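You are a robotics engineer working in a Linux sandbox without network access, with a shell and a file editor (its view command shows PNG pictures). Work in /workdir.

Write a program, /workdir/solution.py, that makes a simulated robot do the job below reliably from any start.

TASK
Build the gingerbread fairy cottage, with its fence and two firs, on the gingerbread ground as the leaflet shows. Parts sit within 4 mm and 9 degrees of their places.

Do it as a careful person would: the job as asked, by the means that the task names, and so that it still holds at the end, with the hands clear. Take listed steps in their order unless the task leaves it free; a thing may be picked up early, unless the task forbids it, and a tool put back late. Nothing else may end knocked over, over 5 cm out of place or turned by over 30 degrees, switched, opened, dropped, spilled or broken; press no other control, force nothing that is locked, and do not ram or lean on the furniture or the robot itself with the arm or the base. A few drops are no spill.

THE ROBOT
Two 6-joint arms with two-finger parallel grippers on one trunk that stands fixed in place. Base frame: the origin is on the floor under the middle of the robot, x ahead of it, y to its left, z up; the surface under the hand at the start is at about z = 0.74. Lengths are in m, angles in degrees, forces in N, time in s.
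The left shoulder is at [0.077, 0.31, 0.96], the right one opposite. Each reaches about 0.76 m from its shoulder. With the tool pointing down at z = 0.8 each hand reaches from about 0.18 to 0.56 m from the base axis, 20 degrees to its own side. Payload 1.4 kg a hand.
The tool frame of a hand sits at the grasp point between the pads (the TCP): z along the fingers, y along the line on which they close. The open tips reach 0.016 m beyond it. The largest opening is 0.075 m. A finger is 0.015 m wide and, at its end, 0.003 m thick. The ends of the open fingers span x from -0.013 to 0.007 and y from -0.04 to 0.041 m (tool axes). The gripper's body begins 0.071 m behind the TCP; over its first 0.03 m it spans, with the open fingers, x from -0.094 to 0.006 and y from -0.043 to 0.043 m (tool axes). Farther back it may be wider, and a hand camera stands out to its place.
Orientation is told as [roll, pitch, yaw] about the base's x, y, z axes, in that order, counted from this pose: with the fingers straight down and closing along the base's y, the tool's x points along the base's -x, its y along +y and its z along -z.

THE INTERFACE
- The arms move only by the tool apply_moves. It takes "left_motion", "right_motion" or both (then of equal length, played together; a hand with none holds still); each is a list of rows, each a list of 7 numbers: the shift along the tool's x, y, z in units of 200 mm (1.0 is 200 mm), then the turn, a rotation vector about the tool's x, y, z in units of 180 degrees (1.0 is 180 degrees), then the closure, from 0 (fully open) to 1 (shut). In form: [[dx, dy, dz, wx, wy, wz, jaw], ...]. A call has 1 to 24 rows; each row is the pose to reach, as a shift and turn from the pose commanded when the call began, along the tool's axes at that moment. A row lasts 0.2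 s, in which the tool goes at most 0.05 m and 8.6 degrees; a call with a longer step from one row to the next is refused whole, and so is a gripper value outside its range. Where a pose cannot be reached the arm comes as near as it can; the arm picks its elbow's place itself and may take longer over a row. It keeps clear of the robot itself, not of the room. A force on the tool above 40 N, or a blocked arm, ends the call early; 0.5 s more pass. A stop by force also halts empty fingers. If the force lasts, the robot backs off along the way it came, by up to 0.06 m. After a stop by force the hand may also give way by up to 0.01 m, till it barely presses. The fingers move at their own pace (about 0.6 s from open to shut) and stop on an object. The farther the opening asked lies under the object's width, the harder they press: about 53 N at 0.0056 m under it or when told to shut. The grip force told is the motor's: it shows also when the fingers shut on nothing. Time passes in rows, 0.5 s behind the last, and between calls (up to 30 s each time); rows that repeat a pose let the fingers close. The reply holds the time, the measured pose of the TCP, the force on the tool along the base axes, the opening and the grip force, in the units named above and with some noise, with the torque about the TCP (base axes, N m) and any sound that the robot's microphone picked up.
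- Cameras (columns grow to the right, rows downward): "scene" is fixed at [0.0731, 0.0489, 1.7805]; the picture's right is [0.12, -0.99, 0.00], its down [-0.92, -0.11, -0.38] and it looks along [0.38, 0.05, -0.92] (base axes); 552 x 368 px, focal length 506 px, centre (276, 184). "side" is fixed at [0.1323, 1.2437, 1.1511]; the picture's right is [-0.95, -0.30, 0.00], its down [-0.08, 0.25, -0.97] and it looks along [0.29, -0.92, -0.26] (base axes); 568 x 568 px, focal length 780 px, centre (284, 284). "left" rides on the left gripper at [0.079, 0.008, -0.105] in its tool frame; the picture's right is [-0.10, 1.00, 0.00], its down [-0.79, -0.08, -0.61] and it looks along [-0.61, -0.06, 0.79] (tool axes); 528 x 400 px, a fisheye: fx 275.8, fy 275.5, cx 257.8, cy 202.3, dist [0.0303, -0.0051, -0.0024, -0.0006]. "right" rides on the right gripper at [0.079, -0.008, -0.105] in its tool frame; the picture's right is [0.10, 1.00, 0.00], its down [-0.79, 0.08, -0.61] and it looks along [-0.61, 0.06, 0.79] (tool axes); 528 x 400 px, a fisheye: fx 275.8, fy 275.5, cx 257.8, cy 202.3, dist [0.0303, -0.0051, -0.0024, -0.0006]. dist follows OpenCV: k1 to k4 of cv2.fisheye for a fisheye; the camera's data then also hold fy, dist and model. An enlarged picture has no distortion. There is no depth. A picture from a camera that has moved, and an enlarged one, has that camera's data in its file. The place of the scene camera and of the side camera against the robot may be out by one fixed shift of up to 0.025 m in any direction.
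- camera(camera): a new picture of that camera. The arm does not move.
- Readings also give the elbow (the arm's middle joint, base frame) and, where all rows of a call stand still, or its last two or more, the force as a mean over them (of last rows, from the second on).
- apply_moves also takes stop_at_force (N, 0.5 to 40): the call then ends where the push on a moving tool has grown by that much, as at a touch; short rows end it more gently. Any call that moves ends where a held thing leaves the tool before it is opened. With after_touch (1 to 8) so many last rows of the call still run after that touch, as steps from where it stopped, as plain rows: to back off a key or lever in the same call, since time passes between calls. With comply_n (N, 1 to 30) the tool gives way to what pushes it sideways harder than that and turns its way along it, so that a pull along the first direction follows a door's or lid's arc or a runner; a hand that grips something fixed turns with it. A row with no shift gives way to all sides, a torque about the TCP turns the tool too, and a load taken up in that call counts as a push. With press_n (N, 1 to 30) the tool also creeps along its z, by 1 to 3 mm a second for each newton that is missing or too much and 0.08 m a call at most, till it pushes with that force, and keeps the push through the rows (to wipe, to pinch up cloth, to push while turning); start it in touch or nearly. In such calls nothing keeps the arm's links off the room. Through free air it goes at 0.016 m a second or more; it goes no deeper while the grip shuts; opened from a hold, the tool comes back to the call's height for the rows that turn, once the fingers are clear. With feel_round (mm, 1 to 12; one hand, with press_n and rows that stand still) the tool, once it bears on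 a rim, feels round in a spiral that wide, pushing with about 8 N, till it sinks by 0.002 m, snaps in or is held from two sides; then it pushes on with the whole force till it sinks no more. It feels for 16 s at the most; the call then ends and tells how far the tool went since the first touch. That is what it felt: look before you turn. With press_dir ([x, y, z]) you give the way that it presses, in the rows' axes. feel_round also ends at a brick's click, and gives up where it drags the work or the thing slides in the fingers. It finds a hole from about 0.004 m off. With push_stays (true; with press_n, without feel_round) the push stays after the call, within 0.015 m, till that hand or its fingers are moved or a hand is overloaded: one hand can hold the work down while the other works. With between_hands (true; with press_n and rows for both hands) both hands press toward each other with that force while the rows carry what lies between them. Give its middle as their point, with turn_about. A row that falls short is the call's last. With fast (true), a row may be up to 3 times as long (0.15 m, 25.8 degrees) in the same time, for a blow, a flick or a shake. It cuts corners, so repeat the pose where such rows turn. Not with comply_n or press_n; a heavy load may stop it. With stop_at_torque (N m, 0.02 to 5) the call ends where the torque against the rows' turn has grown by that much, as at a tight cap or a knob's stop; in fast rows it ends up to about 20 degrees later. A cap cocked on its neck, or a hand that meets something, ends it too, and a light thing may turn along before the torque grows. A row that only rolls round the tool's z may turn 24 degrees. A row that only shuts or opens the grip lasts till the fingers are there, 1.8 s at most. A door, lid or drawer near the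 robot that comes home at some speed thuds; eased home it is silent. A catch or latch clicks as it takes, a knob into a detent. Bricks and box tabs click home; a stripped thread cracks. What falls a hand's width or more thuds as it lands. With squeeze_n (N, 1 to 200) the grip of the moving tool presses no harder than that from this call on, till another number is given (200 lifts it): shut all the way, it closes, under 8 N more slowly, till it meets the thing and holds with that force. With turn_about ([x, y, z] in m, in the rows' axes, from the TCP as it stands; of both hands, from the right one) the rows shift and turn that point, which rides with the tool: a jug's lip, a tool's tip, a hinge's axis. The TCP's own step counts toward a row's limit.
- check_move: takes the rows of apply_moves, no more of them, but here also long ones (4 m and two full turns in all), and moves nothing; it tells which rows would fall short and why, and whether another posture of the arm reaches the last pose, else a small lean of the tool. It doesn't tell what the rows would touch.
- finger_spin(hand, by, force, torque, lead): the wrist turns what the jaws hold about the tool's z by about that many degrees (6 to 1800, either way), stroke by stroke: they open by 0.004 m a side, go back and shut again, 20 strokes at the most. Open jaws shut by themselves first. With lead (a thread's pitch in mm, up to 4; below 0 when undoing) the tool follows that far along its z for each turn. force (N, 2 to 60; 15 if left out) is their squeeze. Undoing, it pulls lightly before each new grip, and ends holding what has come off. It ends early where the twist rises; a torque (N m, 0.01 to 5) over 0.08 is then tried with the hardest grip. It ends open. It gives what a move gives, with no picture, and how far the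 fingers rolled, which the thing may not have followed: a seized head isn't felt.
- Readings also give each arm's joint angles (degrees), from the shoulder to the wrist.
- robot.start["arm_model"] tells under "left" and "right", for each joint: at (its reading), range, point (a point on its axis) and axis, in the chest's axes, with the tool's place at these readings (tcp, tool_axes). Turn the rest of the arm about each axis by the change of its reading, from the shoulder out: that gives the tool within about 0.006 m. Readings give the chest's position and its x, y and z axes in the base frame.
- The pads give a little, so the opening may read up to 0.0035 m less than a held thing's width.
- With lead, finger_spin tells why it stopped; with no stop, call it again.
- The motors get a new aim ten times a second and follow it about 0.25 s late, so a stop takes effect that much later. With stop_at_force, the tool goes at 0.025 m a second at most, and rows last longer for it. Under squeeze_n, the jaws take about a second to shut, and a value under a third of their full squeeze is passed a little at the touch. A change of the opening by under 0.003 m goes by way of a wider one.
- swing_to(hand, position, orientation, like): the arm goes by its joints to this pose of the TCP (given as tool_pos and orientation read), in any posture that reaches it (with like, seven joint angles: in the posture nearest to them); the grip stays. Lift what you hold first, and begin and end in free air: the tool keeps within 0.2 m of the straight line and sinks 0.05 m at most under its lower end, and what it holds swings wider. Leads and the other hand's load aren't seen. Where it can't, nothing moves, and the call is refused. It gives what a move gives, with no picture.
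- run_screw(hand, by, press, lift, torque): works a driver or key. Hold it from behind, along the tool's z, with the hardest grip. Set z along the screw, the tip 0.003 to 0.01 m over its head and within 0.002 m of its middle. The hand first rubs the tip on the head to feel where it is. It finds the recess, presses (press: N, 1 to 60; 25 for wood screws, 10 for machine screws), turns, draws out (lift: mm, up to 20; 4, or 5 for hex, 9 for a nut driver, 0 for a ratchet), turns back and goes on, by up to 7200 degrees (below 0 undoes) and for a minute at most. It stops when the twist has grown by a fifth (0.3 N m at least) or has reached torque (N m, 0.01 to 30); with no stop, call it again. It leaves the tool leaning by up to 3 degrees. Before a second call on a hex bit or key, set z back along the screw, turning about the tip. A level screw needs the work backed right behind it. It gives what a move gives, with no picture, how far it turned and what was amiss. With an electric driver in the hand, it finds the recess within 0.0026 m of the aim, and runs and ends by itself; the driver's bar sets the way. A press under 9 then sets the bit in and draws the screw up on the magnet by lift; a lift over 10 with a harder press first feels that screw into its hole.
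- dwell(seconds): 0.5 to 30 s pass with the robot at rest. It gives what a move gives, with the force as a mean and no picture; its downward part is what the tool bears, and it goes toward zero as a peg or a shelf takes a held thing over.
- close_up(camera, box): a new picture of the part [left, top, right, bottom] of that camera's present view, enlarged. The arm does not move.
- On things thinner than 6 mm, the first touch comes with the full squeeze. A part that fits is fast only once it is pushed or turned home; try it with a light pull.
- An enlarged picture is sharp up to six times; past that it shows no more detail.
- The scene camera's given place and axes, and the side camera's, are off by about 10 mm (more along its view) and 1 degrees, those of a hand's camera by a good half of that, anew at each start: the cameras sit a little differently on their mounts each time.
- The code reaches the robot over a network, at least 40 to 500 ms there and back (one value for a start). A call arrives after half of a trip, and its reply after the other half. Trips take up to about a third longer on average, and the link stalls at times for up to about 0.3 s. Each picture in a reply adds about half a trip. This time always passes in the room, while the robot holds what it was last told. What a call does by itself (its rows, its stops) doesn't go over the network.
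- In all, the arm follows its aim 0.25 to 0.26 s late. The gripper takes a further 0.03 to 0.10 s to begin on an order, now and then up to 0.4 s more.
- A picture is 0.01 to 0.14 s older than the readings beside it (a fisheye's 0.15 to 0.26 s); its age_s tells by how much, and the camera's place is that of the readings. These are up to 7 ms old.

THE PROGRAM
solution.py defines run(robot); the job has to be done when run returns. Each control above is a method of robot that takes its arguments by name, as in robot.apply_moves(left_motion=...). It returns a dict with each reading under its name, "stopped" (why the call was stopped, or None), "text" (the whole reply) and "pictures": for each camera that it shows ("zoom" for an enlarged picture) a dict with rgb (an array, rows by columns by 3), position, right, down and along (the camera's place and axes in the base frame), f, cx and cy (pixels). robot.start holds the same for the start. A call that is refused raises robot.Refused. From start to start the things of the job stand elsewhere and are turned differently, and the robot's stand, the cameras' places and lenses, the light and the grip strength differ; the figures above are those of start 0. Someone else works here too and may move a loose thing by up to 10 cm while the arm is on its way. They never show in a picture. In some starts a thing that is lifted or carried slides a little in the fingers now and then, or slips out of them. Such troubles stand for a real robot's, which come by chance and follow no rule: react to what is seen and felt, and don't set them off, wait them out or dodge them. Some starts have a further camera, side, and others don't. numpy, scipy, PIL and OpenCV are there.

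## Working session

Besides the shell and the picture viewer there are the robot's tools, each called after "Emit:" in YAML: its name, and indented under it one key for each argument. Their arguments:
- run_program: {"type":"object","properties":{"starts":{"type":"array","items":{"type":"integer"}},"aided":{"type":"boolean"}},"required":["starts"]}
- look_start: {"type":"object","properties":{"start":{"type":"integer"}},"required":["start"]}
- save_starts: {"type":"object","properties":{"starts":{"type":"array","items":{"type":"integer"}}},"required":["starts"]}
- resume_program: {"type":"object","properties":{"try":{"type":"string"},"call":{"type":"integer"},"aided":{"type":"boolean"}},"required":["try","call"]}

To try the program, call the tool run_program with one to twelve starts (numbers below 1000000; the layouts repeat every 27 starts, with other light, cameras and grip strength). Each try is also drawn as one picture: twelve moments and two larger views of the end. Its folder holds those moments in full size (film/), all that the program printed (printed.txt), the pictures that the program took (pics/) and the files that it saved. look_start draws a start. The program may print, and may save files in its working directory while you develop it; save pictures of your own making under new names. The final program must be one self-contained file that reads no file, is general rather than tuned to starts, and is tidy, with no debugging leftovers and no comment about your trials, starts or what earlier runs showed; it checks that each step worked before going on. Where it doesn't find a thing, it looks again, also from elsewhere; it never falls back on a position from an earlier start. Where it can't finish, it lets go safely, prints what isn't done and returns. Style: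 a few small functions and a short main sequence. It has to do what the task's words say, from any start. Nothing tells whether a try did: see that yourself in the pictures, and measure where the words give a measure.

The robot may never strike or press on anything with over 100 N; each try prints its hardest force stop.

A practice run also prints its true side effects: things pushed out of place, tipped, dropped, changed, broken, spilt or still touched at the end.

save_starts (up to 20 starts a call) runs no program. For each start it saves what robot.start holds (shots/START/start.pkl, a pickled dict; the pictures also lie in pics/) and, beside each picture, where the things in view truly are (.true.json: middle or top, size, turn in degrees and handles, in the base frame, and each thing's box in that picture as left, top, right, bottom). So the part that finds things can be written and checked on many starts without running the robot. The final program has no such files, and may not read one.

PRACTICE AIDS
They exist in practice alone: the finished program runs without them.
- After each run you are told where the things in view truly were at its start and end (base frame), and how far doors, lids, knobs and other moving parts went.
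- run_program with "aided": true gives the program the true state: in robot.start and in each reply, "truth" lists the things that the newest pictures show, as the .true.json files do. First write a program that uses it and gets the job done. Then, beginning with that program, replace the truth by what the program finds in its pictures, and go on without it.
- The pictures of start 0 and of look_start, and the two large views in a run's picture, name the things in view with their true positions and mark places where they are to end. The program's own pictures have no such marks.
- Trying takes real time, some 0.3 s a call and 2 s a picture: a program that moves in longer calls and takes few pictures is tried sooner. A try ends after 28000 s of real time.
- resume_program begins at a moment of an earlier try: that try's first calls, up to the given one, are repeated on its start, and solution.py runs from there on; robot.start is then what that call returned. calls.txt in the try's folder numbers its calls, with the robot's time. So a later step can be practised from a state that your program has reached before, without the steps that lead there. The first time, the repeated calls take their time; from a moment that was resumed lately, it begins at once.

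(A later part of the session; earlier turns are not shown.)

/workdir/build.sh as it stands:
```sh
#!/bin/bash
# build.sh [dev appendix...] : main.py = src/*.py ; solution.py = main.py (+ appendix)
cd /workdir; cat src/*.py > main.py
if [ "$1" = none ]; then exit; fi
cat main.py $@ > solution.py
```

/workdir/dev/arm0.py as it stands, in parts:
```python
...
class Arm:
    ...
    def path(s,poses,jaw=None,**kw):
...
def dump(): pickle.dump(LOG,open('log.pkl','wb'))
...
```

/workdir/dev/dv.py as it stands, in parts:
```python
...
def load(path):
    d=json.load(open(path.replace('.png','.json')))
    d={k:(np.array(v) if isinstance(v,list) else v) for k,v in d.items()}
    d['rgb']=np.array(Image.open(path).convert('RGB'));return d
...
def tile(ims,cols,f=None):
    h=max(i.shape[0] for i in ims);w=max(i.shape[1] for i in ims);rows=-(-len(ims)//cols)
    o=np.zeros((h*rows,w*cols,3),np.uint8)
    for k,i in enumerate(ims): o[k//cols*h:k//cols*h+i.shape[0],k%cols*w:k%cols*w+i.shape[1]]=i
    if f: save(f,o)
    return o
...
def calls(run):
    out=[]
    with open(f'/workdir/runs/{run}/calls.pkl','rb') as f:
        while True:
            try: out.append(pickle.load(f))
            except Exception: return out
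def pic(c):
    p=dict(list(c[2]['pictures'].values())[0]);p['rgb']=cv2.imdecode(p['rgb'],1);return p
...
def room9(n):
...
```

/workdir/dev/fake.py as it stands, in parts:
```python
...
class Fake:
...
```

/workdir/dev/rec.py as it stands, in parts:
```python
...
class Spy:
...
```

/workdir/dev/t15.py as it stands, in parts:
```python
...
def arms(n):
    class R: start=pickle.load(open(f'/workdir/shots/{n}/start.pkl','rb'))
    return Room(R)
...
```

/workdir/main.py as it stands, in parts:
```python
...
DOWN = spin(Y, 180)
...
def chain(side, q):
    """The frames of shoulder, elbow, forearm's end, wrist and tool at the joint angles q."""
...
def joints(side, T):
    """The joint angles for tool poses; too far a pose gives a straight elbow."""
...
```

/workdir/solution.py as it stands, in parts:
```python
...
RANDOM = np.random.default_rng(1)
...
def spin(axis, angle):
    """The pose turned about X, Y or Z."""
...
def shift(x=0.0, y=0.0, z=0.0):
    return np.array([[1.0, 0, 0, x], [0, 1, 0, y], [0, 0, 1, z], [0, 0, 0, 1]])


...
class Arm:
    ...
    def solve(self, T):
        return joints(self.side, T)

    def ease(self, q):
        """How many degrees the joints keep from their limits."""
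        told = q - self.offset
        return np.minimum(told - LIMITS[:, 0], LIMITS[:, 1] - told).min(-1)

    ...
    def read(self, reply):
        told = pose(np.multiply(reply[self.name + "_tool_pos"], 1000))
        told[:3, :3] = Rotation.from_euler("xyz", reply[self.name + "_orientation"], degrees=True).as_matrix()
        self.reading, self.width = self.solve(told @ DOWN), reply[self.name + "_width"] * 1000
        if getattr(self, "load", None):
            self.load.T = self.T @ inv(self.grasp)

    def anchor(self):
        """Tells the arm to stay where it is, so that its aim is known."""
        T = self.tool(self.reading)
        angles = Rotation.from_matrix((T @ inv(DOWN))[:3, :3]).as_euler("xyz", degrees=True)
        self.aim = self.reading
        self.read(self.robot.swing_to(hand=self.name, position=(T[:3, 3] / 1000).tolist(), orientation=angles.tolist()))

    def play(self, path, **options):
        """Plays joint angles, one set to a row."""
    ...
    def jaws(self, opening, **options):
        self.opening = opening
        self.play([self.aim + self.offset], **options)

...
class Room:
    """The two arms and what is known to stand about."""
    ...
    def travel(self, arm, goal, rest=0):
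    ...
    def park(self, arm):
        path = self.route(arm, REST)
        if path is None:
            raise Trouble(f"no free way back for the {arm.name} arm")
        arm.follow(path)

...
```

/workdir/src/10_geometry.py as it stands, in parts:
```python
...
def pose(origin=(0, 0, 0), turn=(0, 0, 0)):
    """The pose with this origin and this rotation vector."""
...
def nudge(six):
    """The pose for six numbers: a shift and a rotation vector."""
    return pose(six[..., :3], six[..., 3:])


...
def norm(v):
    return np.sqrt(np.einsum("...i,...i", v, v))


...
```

```bash
cd /workdir/dev; cat >> dv.py <<'E'
def toldT(d,h):
    T=pose(np.array(d[h+'_tool_pos'])*1e3);T[:3,:3]=Rotation.from_euler('xyz',d[h+'_orientation'],degrees=True).as_matrix();return T@DOWN
def moves(run):
    "(call no, side, aims incl. the one before, reading, reply)"
    aim={};out=[]
    for i,(name,kw,d) in enumerate(calls(run)):
        if name=='swing_to': aim[kw['hand']]=pose(np.array(kw['position'])*1e3)@np.block([[Rotation.from_euler('xyz',kw['orientation'],degrees=True).as_matrix(),np.zeros((3,1))],[np.zeros((1,3)),np.ones((1,1))]])@DOWN
        if name=='apply_moves':
            for h,side in(('left',1),('right',-1)):
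                if h+'_motion' in kw and h in aim:
                    rows=np.array(kw[h+'_motion'])[:,:6];T=aim[h]@nudge(np.r_[np.zeros((1,6)),rows]*(200,200,200,180,180,180));aim[h]=T[-1]
                    out.append((i,side,joints(side,T),joints(side,toldT(d,h)),d))
    return out
E
cat > t17.py <<'E'
from dv import *
for n in (1,6,7,10):
    Mv=moves(f'009_start{n}')
    for side in(1,-1):
        R=[(A[-1],A[-1]-A[0],q-A[-1]) for i,s,A,q,d in Mv if s==side and i<112 and norm(A[-1]-A[-2])<1e-6 and len(A)>3 and (np.sign(A[-1]-A[0])==np.sign(A[-1]-A[-4])).all()]
        q,dq,e=map(np.array,zip(*R));o=f'{n} {side:2d} n={len(q)} '
        for j in range(6):
            k=np.abs(dq[:,j])>4;A=np.c_[-np.sign(dq[k,j]),np.ones(k.sum())];x=np.linalg.lstsq(A,e[k,j],rcond=None)[0]
            o+=f' J{j+1} f{x[0]:5.2f} b{x[1]:5.2f} sd{(e[k,j]-A@x).std():4.2f} |'
        print(o)
E
python3 t17.py; python3 - <<'E'
import sys;sys.path.insert(0,'/workdir/dev')
from dv import *
C=calls('009_start1');print(C[50][2]['text'][:600]);print(C[49][2]['text'][:1200])
E
```

```text
1  1 n=24  J1 f 0.02 b-0.00 sd0.16 | J2 f 0.28 b-0.05 sd0.21 | J3 f 0.09 b 0.09 sd0.30 | J4 f 0.09 b 0.03 sd0.17 | J5 f 0.14 b 0.04 sd0.16 | J6 f 0.13 b 0.03 sd0.23 |
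1 -1 n=23  J1 f 0.08 b-0.06 sd0.16 | J2 f 0.19 b 0.06 sd0.25 | J3 f 0.19 b 0.05 sd0.37 | J4 f 0.18 b-0.04 sd0.29 | J5 f 0.14 b-0.06 sd0.16 | J6 f 0.20 b-0.03 sd0.20 |
6  1 n=23  J1 f 0.12 b 0.03 sd0.13 | J2 f 0.30 b-0.04 sd0.20 | J3 f 0.19 b 0.14 sd0.22 | J4 f 0.13 b-0.04 sd0.25 | J5 f 0.21 b 0.05 sd0.09 | J6 f 0.17 b 0.06 sd0.20 |
6 -1 n=24  J1 f 0.15 b 0.00 sd0.08 | J2 f 0.21 b-0.02 sd0.16 | J3 f 0.11 b 0.01 sd0.24 | J4 f 0.01 b 0.04 sd0.22 | J5 f 0.24 b 0.02 sd0.16 | J6 f 0.15 b 0.01 sd0.16 |
7  1 n=25  J1 f 0.13 b-0.00 sd0.19 | J2 f 0.30 b 0.01 sd0.25 | J3 f 0.25 b 0.12 sd0.47 | J4 f 0.38 b-0.18 sd0.51 | J5 f 0.16 b 0.03 sd0.13 | J6 f 0.16 b-0.00 sd0.19 |
7 -1 n=23  J1 f 0.12 b 0.03 sd0.13 | J2 f 0.32 b-0.05 sd0.19 | J3 f 0.20 b 0.12 sd0.44 | J4 f 0.16 b-0.01 sd0.35 | J5 f 0.22 b 0.07 sd0.17 | J6 f 0.19 b 0.05 sd0.18 |
10  1 n=23  J1 f 0.15 b 0.01 sd0.14 | J2 f 0.30 b-0.01 sd0.25 | J3 f 0.11 b 0.03 sd0.29 | J4 f 0.11 b 0.04 sd0.20 | J5 f 0.25 b-0.03 sd0.19 | J6 f 0.18 b-0.02 sd0.16 |
10 -1 n=24  J1 f 0.14 b-0.05 sd0.17 | J2 f 0.24 b-0.04 sd0.17 | J3 f 0.04 b 0.10 sd0.36 | J4 f 0.11 b-0.03 sd0.28 | J5 f 0.21 b-0.05 sd0.20 | J6 f 0.09 b-0.09 sd0.15 |
1.73 times; it has an f, cx and cy of its own
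t: 111.5
left_tool_pos: [0.5386, 0.3853, 0.8966]
left_orientation: [30.0, 12.6, -81.0]
left_contact_force: [-0.5, 0.1, -0.4]
left_moment: [-0.01, 0.01, -0.01]
left_width: 0.0749
left_finger_force: 0.0
left_joint angles: [0.2, 27.5, 0.0, 100.1, 23.7, 105.5, -88.2]
left_elbow: [0.2047, 0.3006, 1.1936]
right_tool_pos: [0.2621, -0.4681, 1.1059]
right_orientation: [-11.9, -22.2, -2.5]
right_contact_force: [0.4, 1.6, 0.7]
right_moment: [-0.02, 0.0, 0.03]
right_width: 0.0749
right_finger_force: 0.1
right_joint angles: [-35.9, -10.2, 0.0, 85.5, 79.7, 88.2, -30.7]
right_elbow: [0.0383, -0.285, 1.218]
left joints allow a turn about the tool's z of: [20.0, -210.0]
chest position: [0.0002, -0.0, 0.96]
chest axes: [[1.0, 0.0, 0.0], [0.0, 1.0, 0.0], [0.0, 0.0, 1.0]]
```

```bash
cd /workdir; cat > dev/exp2.py <<'E'
def run(robot):
    robot = Spy(robot); room = Room(robot); ST = []
    try:
        for arm in room.arms:
            arm.anchor(); arm.jaws(75); room.park(arm)
        for arm, spot, yaw, tilt in ((room.arms[0], (480, 130), 20, 0), (room.arms[1], (430, 20), -70, 25), (room.arms[0], (330, 100), -90, 0)):
            T0 = pose((*spot, 925)) @ spin(Z, yaw) @ spin(Y, -tilt) @ DOWN
            room.floor = 880
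            assert ease(arm.solve(T0)) > 3, arm.solve(T0)
            room.travel(arm, arm.solve(T0))
            for kind in 'ABCDEFG':
                for k in range(8):
                    T = pose(np.r_[RANDOM.normal(size=2) * .7, 0]) @ T0
                    at = lambda h: arm.solve(shift(z=h) @ T)
                    s = np.where(at(0) - at(10) > -0.02, 1, -1); band = np.array([.6, 1., 1.2, 1., .9, .9])
                    kick = -s * np.maximum(0, band - np.abs(at(0) - at(6))); e = np.array([.35, .6, .8, .6, .6, .6])
                    if kind == 'A': rows = [at(10) + kick] * 2 + [at(7.5) + kick * .6, at(5) + kick * .25, at(2.5), at(0)]
                    if kind == 'B': rows = [at(10) + kick] * 2 + [at(5), at(0)]
                    if kind == 'C': rows = [at(h) + e * (-1) ** j for j, h in enumerate((8, 8, 6, 4, 2, 0))] + [at(0)]
                    if kind == 'D': rows = [at(10) + kick] + [at(h) + kick * h / 10 for h in np.linspace(10, 0, 9)]
                    if kind == 'E': rows = [at(h) + 1.6 * e * (-1) ** j * (1 - j / 8) for j, h in enumerate((6, 6, 5, 4, 3, 2, 1, 0))] + [at(0)]
                    if kind == 'F': rows = [at(10) + 1.5 * kick] * 2 + [at(h) + 1.5 * kick * max(0, h - 3) / 7 for h in np.linspace(9, 0, 10)]
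                    if kind == 'G': rows = [at(10) + kick] * 3 + [at(0)]
                    arm.play(rows); a = arm.q
                    arm.play([at(-1.5), at(-3)]); c = arm.q
                    ST.append((arm.side, spot, kind, at(0), a, at(-3), c))
            room.park(arm)
    except Exception:
        traceback.print_exc(file=__import__('sys').stdout)
    pickle.dump(ST, open('strokes.pkl', 'wb')); print('end', robot.t)
E
./build.sh dev/rec.py dev/exp2.py; cd dev; cat > t2.py <<'E'
from fake import *
import os,importlib.util
os.makedirs('/tmp/f_start1',exist_ok=True);os.chdir('/tmp/f_start1')
g={};exec(open('/workdir/solution.py').read(),g);g['run'](Fake(1))
E
python3 t2.py
```

```text
Traceback (most recent call last):
  File "<string>", line 938, in run
AssertionError: [18.57 57.46 31.72 90.82 90.   38.57]
end 5.6
```

```bash
cd /workdir; sed -i 's/(\*spot, 925)/(*spot, 860)/; s/room.floor = 880/room.floor = 815/; s/(480, 130), 20/(450, 130), 20/; s/(430, 20), -70/(430, -20), -70/' dev/exp2.py; ./build.sh dev/rec.py dev/exp2.py; cd dev; python3 t2.py
```

```text
end 612.000000000001
```

Emit:
run_program:
  starts: [8,7]

```text
start 8: the program ran to its end; ended at 628 s after 348 calls; force stops 0; side effects: none; picture: runs/010_start8/film.png
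truly, at the start (base frame, m): gingerbread ground middle [0.476, 0.065, 0.751], turned -93.0 degrees; doorway gable middle [0.515, 0.381, 0.811], turned -100.0 degrees; window gable middle [0.564, 0.373, 0.811], turned -100.0 degrees; cottage door middle [0.476, -0.213, 0.775], turned -100.0 degrees; cottage fence middle [0.46, -0.308, 0.771], turned -100.0 degrees; cottage wall middle [0.412, 0.399, 0.776], turned -100.0 degrees; forked fir half middle [0.524, -0.231, 0.788], turned -100.0 degrees; pointed fir half middle [0.573, -0.239, 0.792], turned -100.0 degrees; cottage wall middle [0.461, 0.391, 0.776], turned -100.0 degrees; forked fir half middle [0.506, -0.333, 0.788], turned -100.0 degrees; pointed fir half middle [0.555, -0.342, 0.792], turned -100.0 degrees; cottage roof middle [0.284, 0.369, 0.76], turned -155.0 degrees; cottage roof middle [0.255, 0.217, 0.76], turned -176.0 degrees; wafer ridge roll middle [0.289, -0.143, 0.761], turned -78.0 degrees; moss brownie middle [0.338, -0.48, 0.758], turned -90.0 degrees; marble roof board middle [0.284, 0.331, 0.744], turned -91.0 degrees
truly, at the end (base frame, m): gingerbread ground middle [0.476, 0.065, 0.751], turned -93.0 degrees; doorway gable middle [0.515, 0.381, 0.811], turned -100.0 degrees; window gable middle [0.564, 0.373, 0.811], turned -100.0 degrees; cottage door middle [0.476, -0.213, 0.775], turned -100.0 degrees; cottage fence middle [0.46, -0.308, 0.771], turned -100.0 degrees; cottage wall middle [0.412, 0.399, 0.776], turned -100.0 degrees; forked fir half middle [0.524, -0.231, 0.788], turned -100.0 degrees; pointed fir half middle [0.573, -0.239, 0.792], turned -100.0 degrees; cottage wall middle [0.461, 0.391, 0.776], turned -100.0 degrees; forked fir half middle [0.506, -0.333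, 0.788], turned -100.0 degrees; pointed fir half middle [0.555, -0.342, 0.792], turned -100.0 degrees; cottage roof middle [0.284, 0.369, 0.76], turned -155.0 degrees; cottage roof middle [0.255, 0.217, 0.76], turned -176.0 degrees; wafer ridge roll middle [0.289, -0.143, 0.761], turned -78.0 degrees; moss brownie middle [0.338, -0.48, 0.758], turned -90.0 degrees; marble roof board middle [0.284, 0.331, 0.744], turned -91.0 degrees
end 627.6

start 7: the program ran to its end; ended at 545 s after 348 calls; force stops 0; side effects: none; picture: runs/010_start7/film.png
truly, at the start (base frame, m): gingerbread ground middle [0.495, 0.099, 0.751], turned -95.0 degrees; doorway gable middle [0.568, 0.428, 0.811], turned -88.0 degrees; window gable middle [0.617, 0.429, 0.811], turned -88.0 degrees; cottage door middle [0.458, -0.128, 0.775], turned -90.0 degrees; cottage fence middle [0.458, -0.225, 0.771], turned -90.0 degrees; cottage wall middle [0.463, 0.424, 0.776], turned -88.0 degrees; forked fir half middle [0.508, -0.138, 0.788], turned -90.0 degrees; pointed fir half middle [0.558, -0.138, 0.792], turned -90.0 degrees; cottage wall middle [0.513, 0.426, 0.776], turned -88.0 degrees; forked fir half middle [0.508, -0.242, 0.788], turned -90.0 degrees; pointed fir half middle [0.558, -0.242, 0.792], turned -90.0 degrees; cottage roof middle [0.328, 0.52, 0.76], turned 133.0 degrees; cottage roof middle [0.344, 0.354, 0.76], turned 4.0 degrees; wafer ridge roll middle [0.648, -0.346, 0.746], turned 123.0 degrees; moss brownie middle [0.388, -0.43, 0.758], turned -90.0 degrees; marble brownie board middle [0.448, -0.43, 0.744], turned -90.0 degrees
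truly, at the end (base frame, m): gingerbread ground middle [0.495, 0.099, 0.751], turned -95.0 degrees; doorway gable middle [0.568, 0.428, 0.811], turned -88.0 degrees; window gable middle [0.617, 0.429, 0.811], turned -88.0 degrees; cottage door middle [0.458, -0.128, 0.775], turned -90.0 degrees; cottage fence middle [0.458, -0.225, 0.771], turned -90.0 degrees; cottage wall middle [0.463, 0.424, 0.776], turned -88.0 degrees; forked fir half middle [0.508, -0.138, 0.788], turned -90.0 degrees; pointed fir half middle [0.558, -0.138, 0.792], turned -90.0 degrees; cottage wall middle [0.513, 0.426, 0.776], turned -88.0 degrees; forked fir half middle [0.508, -0.242, 0.788], turned -90.0 degrees; pointed fir half middle [0.558, -0.242, 0.792], turned -90.0 degrees; cottage roof middle [0.328, 0.52, 0.76], turned 133.0 degrees; cottage roof middle [0.344, 0.354, 0.76], turned 4.0 degrees; wafer ridge roll middle [0.648, -0.346, 0.746], turned 123.0 degrees; marble roof board middle [0.338, 0.428, 0.744], turned -86.0 degrees; moss brownie middle [0.388, -0.43, 0.758], turned -90.0 degrees
end 544.7
```

```bash
cd /workdir/dev; cat > t8.py <<'E'
from dv import *
import sys
for run in sys.argv[1:]:
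    S=pickle.load(open(f'../runs/{run}/strokes.pkl','rb'))
    for spot in dict.fromkeys(s[1] for s in S):
      print(run,spot,[s for s in S if s[1]==spot][0][3])
      for kind in dict.fromkeys(s[2] for s in S):
        E=[];J=[]
        for side,sp,k,aim,a,aim8,c in S:
            if k!=kind or sp!=spot: continue
            t=lambda q:chain(side,q)[-1]@shift(z=70)
            w=lambda A,B:np.r_[B[:3,3]-A[:3,3]]
            E.append(np.r_[w(t(aim),t(a)),w(t(a),t(c))]);J.append(a-aim)
        E=np.array(E)[1:];J=np.array(J)[1:];print(' ',kind,'err',E[:,:3].mean(0).round(1),'sd',E[:,:3].std(0),'next',E[:,3:].mean(0).round(1),E[:,3:].std(0).round(1),'Jsd',(J.std(0)*100).round().astype(int),'Jm',(J.mean(0)*100).round().astype(int))
E
python3 t8.py 010_start8 010_start7
```

```text
010_start8 (450, 130) [19.68 45.97 67.6  66.43 90.   39.68]
  A err [0.  0.3 2.3] sd [0.64 0.62 0.65] next [ 0.2 -0.1 -2.6] [0.6 0.5 0.7] Jsd [ 6 24 32 19 14 15] Jm [-14 -46  27  -4 -19 -18]
  B err [ 1.1 -0.4  2.6] sd [1.42 0.69 1.59] next [-0.8  0.4 -3.8] [0.8 0.5 0.8] Jsd [ 6 24 48 28 16 13] Jm [ -7 -31  -8   4 -14  -4]
  C err [ 0.4 -0.3  0.8] sd [0.71 0.98 1.16] next [-0.9  0.1 -3.2] [1.1 0.5 1.1] Jsd [12 19 53 36  7 11] Jm [ -2  -8  -5   0  -8 -15]
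  D err [-0.2  0.2  1.7] sd [0.93 0.59 0.85] next [ 0.2 -0.1 -2.5] [0.7 0.6 0.9] Jsd [ 9 31 59 39 10 15] Jm [ -8 -34  22  -2 -14 -13]
  E err [0.1 0.2 0.1] sd [1.05 0.91 1.  ] next [-0.3  0.2 -2.2] [1.  0.6 0.6] Jsd [10 21 34 20  9 13] Jm [ 1 -3  2 -2  6 -7]
  F err [ 0.7 -0.   2.7] sd [0.82 0.34 0.69] next [ 0.3 -0.3 -3.1] [0.5 0.5 1. ] Jsd [ 8 17 29 24 15 17] Jm [-18 -32  -4  10 -30 -19]
  G err [0.1 0.2 2.1] sd [1.24 1.42 1.22] next [ 0.3 -0.2 -2.4] [1.1 0.6 0.8] Jsd [19 23 28 16  9 11] Jm [ -5 -33   9   8  -4  -2]
010_start8 (430, -20) [ 40.71  54.24  52.19  82.93 113.29 112.64]
  A err [-0.1  0.3  1.2] sd [1.14 0.95 1.16] next [ 0.2 -0.  -2.4] [1.3 1.  2.1] Jsd [ 5 29 67 38 11 20] Jm [ -8 -40  39 -27 -21 -19]
  B err [0.9 1.1 3.9] sd [0.76 0.84 0.56] next [-0.8 -0.7 -4.3] [0.5 0.8 0.9] Jsd [ 7 28 53 31  9  9] Jm [ -4 -31 -38  29 -12  -2]
  C err [-0.5  0.6  0.2] sd [1.31 1.07 1.77] next [-0.3  0.4 -1.8] [1.3 1.3 1.7] Jsd [ 7 43 83 40  9 15] Jm [  1 -33  51 -35 -17   4]
  D err [-0.2  1.1  1.9] sd [0.61 0.79 0.86] next [ 0.2  0.6 -2.4] [0.5 0.4 0.6] Jsd [10 26 55 39 10 10] Jm [  4 -12 -28  24 -14  -1]
  E err [-0.5  1.7 -0.5] sd [0.38 0.56 1.17] next [-0.6 -0.2 -2.8] [0.8 0.9 0.9] Jsd [ 7 23 35 29  6 16] Jm [ 22  38 -58  33   1  21]
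  F err [-0.4  1.7  1.9] sd [0.42 0.95 0.94] next [-0.3  0.3 -2.9] [0.6 0.5 1.1] Jsd [ 7 17 31 26 10 13] Jm [ 12  -5 -40  33 -17  17]
  G err [-0.   2.   2.3] sd [1.23 1.21 1.13] next [-0.4 -0.  -3.1] [1.4 1.  1.6] Jsd [10 14 47 34 14 14] Jm [  9  -6 -48  32 -19   6]
010_start8 (330, 100) [ 42.2   25.03 101.77  53.2   90.   -47.8 ]
  A err [ 0.3 -1.4  1.7] sd [0.36 0.78 0.38] next [-0.3  0.4 -3.1] [0.4 0.3 0.7] Jsd [ 8 10 17 16 11 12] Jm [  5 -28  -6   3 -12   3]
  B err [ 0.6 -0.5  1.3] sd [0.66 0.95 0.62] next [ 0.   0.  -2.4] [0.6 0.5 0.7] Jsd [ 5 18 16 19 13 10] Jm [ -9 -36  14 -13 -13  -5]
  C err [ 0.1 -0.7  0.7] sd [0.59 0.8  0.64] next [ 0.1 -0.3 -1.6] [0.8 0.3 0.2] Jsd [10  9 12 15 10 17] Jm [  3 -14   0  -2  -7  -8]
  D err [ 0.2 -1.   1.7] sd [0.66 0.52 0.28] next [ 0.3 -0.3 -2.6] [0.7 0.2 0.7] Jsd [ 3 18 24 18  4 12] Jm [ -7 -37   5  -1 -24  -9]
  E err [-0.  -0.4 -0. ] sd [1.16 0.81 0.68] next [ 0.2 -0.6 -1.5] [0.6 1.  1. ] Jsd [ 5 20 28 11 11  9] Jm [ 1  1 -2 -3 -6  4]
  F err [ 0.5 -1.   2.3] sd [0.67 0.39 0.38] next [-0.1 -0.2 -2.9] [0.4 0.4 0.4] Jsd [10 10 15 15 11 19] Jm [ -2 -36  -9  12 -15 -11]
  G err [ 1.  -0.8  1.6] sd [0.87 1.26 0.6 ] next [-0.4 -0.4 -2.6] [0.5 0.8 0.7] Jsd [14 11 25 26 12 20] Jm [-11 -28  -3  -5 -13   2]
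010_start7 (450, 130) [19.68 45.97 67.6  66.43 90.   39.68]
  A err [ 0.9 -0.1  2.4] sd [0.93 0.3  0.61] next [-0.2 -0.2 -2.8] [0.3 0.4 0.6] Jsd [ 8 16 24 21  7  5] Jm [ -8 -25 -15  14 -10 -11]
  B err [ 1.1 -0.1  2.3] sd [0.69 0.56 0.87] next [-0.2 -0.2 -2.9] [0.9 0.5 1.2] Jsd [ 6 14 42 26  8  9] Jm [-14 -30  -3   0 -19  -6]
  C err [-0.  -0.3  0.6] sd [1.2  0.74 1.33] next [-0.1  0.2 -2.2] [1.7 0.9 1. ] Jsd [ 7 17 37 26 10 13] Jm [  1 -18  17 -11  -5   1]
  D err [1.  0.1 2.2] sd [0.96 0.45 0.73] next [-0.3 -0.3 -2.6] [1.3 0.5 1.1] Jsd [ 7  9 26 15  2 11] Jm [-16 -35   9  -9 -23 -30]
  E err [-0.3 -0.3  0.6] sd [0.97 0.57 1.16] next [-0.  -0.1 -2. ] [0.9 0.5 0.6] Jsd [ 7 23 42 27  8 11] Jm [  7 -18  17  -6   2   2]
  F err [ 0.2 -0.1  2. ] sd [0.7  0.31 0.85] next [ 0.2 -0.2 -2. ] [0.6 0.5 1.1] Jsd [ 3 17 25 20  6  9] Jm [ -7 -38  19  -6 -17 -16]
  G err [1.1 0.1 3.6] sd [0.96 0.56 0.86] next [-0.3 -0.2 -3.4] [0.7 0.4 0.5] Jsd [ 7  7 29 20  8 12] Jm [-13 -46  -6  14 -13  -6]
010_start7 (430, -20) [ 40.71  54.24  52.19  82.93 113.29 112.64]
  A err [-0.2 -0.1  2.1] sd [0.54 0.68 0.81] next [ 0.5  0.  -2.2] [0.4 0.6 0.6] Jsd [ 6 22 34 27  8 11] Jm [ -3 -38  20   0  -6 -13]
  B err [0.8 0.8 2.3] sd [0.68 0.38 0.5 ] next [-0.6 -0.4 -3.6] [0.8 0.6 0.7] Jsd [ 7 27 48 28  9 15] Jm [-11 -10 -43  23 -23 -18]
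  C err [-1.2  0.9 -0.1] sd [0.87 0.91 0.9 ] next [ 0.8  0.2 -1.2] [0.7 1.  0.8] Jsd [12 29 39 36  9 14] Jm [16  0  3  7 -5  7]
  D err [-0.4  1.2  1.6] sd [0.39 0.58 0.46] next [-0.  -0.1 -2.7] [0.7 0.4 0.5] Jsd [ 3 13 28 19 12 14] Jm [  3   4 -50  39 -22  -9]
  E err [-1.3  1.2 -1.1] sd [0.48 0.5  0.64] next [ 0.5  0.3 -1.3] [0.5 0.8 1.1] Jsd [ 8 17 35 27 10 14] Jm [ 20  26 -21  18  -7  19]
  F err [-1.   1.2  0.9] sd [0.57 0.76 1.12] next [ 0.   0.3 -2.5] [0.9 0.7 1.2] Jsd [ 6 18 51 30 15 10] Jm [  6   6 -37  33 -26  -2]
  G err [-0.8  2.6  1.9] sd [0.52 0.84 1.26] next [-0.2 -0.7 -3.1] [0.6 1.  1.3] Jsd [ 8 28 48 25  5 19] Jm [ 19 -19 -17  12 -25  12]
010_start7 (330, 100) [ 42.2   25.03 101.77  53.2   90.   -47.8 ]
  A err [ 0.3 -1.2  2. ] sd [0.54 0.37 0.37] next [-0.1  0.1 -2.9] [0.6 0.4 0.7] Jsd [ 7 12 15 13  8  9] Jm [ -3 -18 -28  28 -22  -4]
  B err [ 0.5 -0.8  2.1] sd [0.46 0.66 0.33] next [-0.1  0.1 -2.7] [0.5 0.7 0.5] Jsd [ 8 10 16 18 10 13] Jm [ -2 -41   4   0  -9   4]
  C err [ 0.3 -1.4  0.6] sd [0.51 1.   0.66] next [-0.2  0.3 -1.9] [0.7 0.6 0.5] Jsd [16 22 25 25  8 14] Jm [ 9 -9 -7 -8 -6  2]
  D err [ 0.5 -1.2  2.3] sd [0.29 0.48 0.36] next [-0.1  0.1 -2.8] [0.4 0.4 0.4] Jsd [10 13 17 16 12 13] Jm [-10 -36 -11  13 -29 -16]
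  E err [ 0.2 -0.8  0.4] sd [0.74 0.37 0.84] next [ 0.2 -0.2 -1.5] [0.7 0.6 0.7] Jsd [ 8 15 26 25 10 12] Jm [ 3 -7 -3 -4 -7  4]
  F err [ 0.6 -1.2  2.2] sd [0.39 0.45 0.39] next [-0.5  0.4 -3. ] [0.7 0.8 0.6] Jsd [12 13 23 16 11 17] Jm [-11 -35 -11  11 -28  -8]
  G err [ 0.7 -1.4  2.1] sd [0.66 0.84 0.56] next [-0.3  0.9 -3. ] [1.  0.6 0.5] Jsd [ 7 17 21 19 10  9] Jm [  4 -35  -7   1  -7  10]
```

```bash
cd /workdir/dev; cat > t18.py <<'E'
from dv import *
np.set_printoptions(precision=4)
for run in('010_start8','010_start7'):
    C=calls(run);R=[d for n,k,d in C[12:110] if 'right_tool_pos' in d]
    print(R[0]['right_tool_pos'],R[0]['right_orientation'],R[0]['right_joint angles'])
    for key,s in(('right_tool_pos',1e3),('right_orientation',1),('right_joint angles',1)):
        a=np.array([d[key] for d in R])*s;print(key,a.std(0),np.diff(a,axis=0).std(0)/1.414)
    t=np.array([d['t'] for d in R]);rows=np.array([len(k.get('left_motion',[])) for n,k,d in C[12:110]]);print('overhead',np.median(np.diff(t)-.2*rows[1:]))
    Mv=moves(run);E=np.array([np.array(d[('left' if s>0 else 'right')+'_joint angles'])[[0,1,3,4,5,6]]-q for i,s,A,q,d in Mv if s>0 and 12<i<110]);print(E.mean(0),E.std(0))
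E
python3 t18.py; tail -3 ../runs/010_start8/calls.txt | cut -c1-200; ls -la --time-style=full-iso ../runs/010_start8 ../runs/010_start7 | cut -c24-
```

```text
[0.2619, -0.4669, 1.1061] [-13.1, -21.4, -2.6] [-34.7, -10.3, 0.0, 85.6, 79.8, 90.2, -29.6]
right_tool_pos [0.0915 0.1905 0.4414] [0.0313 0.0334 0.031 ]
right_orientation [0.0482 0.0687 0.    ] [0.0071 0.01   0.    ]
right_joint angles [0.0469 0.0495 0.     0.0515 0.0417 0.     0.    ] [0.0124 0.0071 0.     0.01   0.0071 0.     0.    ]
overhead 0.8000000000000028
[-0.0073  0.0225  0.0054 -0.0248  0.0055 -0.0002] [0.0319 0.05   0.0803 0.0658 0.0406 0.041 ]
[0.2629, -0.4687, 1.1075] [-13.1, -21.4, -2.4] [-35.0, -9.7, 0.0, 84.8, 80.1, 90.0, -30.0]
right_tool_pos [0.1197 0.0607 0.1922] [0.0392 0.0448 0.017 ]
right_orientation [0.     0.05   0.0201] [0.     0.0071 0.016 ]
right_joint angles [0.0143 0.0518 0.     0.     0.     0.     0.    ] [0.0144 0.01   0.     0.     0.     0.     0.    ]
overhead 0.6
[ 0.0022  0.004   0.0328 -0.0409 -0.0021 -0.0009] [0.0356 0.0556 0.083  0.071  0.0405 0.0404]
346 622.8 s apply_moves
347 624.0 s apply_moves
348 627.6 s apply_moves


nt    4096 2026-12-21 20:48:19.070461102 +0000 .
nt    4096 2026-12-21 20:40:24.662444751 +0000 ..
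nt 2094657 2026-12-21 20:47:58.602460396 +0000 calls.pkl
nt    8164 1970-01-01 00:00:00.000000000 +0000 calls.txt
nt    4096 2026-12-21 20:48:18.934461097 +0000 film
nt 1411778 1970-01-01 00:00:00.000000000 +0000 film.png
nt    4096 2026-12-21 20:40:26.045691772 +0000 pics
nt      10 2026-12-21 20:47:58.610460396 +0000 printed.txt
nt   49007 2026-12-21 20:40:24.391104567 +0000 solution.py
nt   54925 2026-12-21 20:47:58.610460396 +0000 strokes.pkl



nt    4096 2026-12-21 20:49:08.366462801 +0000 .
nt    4096 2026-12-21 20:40:24.662444751 +0000 ..
nt 2089453 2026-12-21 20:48:43.074461929 +0000 calls.pkl
nt    8172 1970-01-01 00:00:00.000000000 +0000 calls.txt
nt    4096 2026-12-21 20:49:08.306462798 +0000 film
nt 1480057 1970-01-01 00:00:00.000000000 +0000 film.png
nt    4096 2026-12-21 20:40:26.356177372 +0000 pics
nt      10 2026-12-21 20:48:43.086461929 +0000 printed.txt
nt   49007 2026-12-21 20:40:24.668488650 +0000 solution.py
nt   54925 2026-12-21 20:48:43.086461929 +0000 strokes.pkl
```

```bash
cd /workdir
cd dev; cat > t19.py <<'E'
from dv import *
ims=[]
for n in (1,7):
    room,V,parts=room9(n)
    for tag,p,T,b,a in V:
        if tag=='tile': ims.append(cv2.resize(p['rgb'],(300,300),interpolation=cv2.INTER_AREA))
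tile(ims,6,'../v/a.png')
E
python3 t19.py
```

```text
(no output)
```

View /workdir/v/a.png

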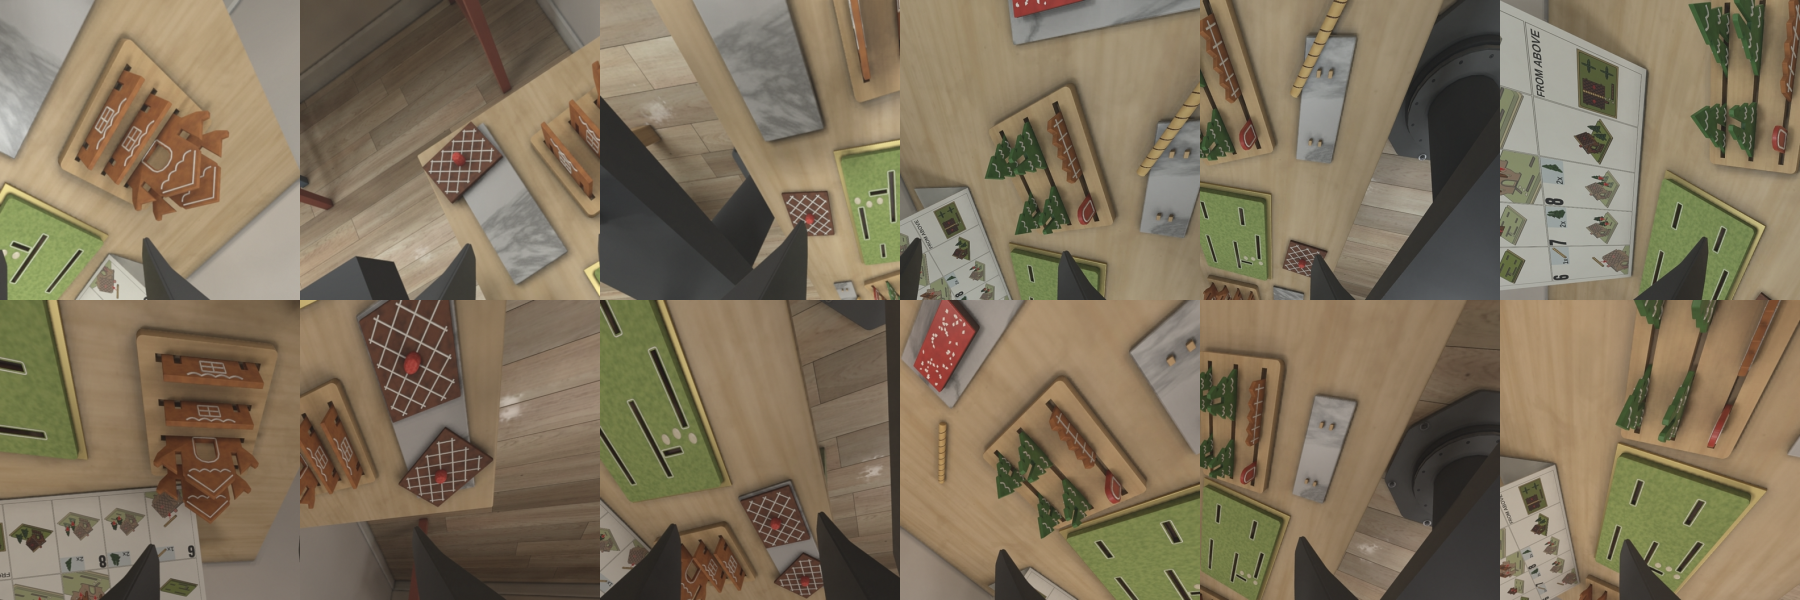

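```bash
cd /workdir && ls && wc -l src/* && cat build.sh
```

```text
build.sh
dev
ls_truth.py
main.py
mont.py
pics
runs
shots
solution.py
src
start0
v
   89 src/10_geometry.py
  140 src/20_shapes.py
   42 src/25_parts.py
  193 src/30_vision.py
  156 src/40_arm.py
  122 src/50_room.py
  116 src/60_look.py
   45 src/70_grips.py
  903 total
#!/bin/bash
# build.sh [dev appendix...] : main.py = src/*.py ; solution.py = main.py (+ appendix)
cd /workdir; cat src/*.py > main.py
if [ "$1" = none ]; then exit; fi
cat main.py $@ > solution.py
```

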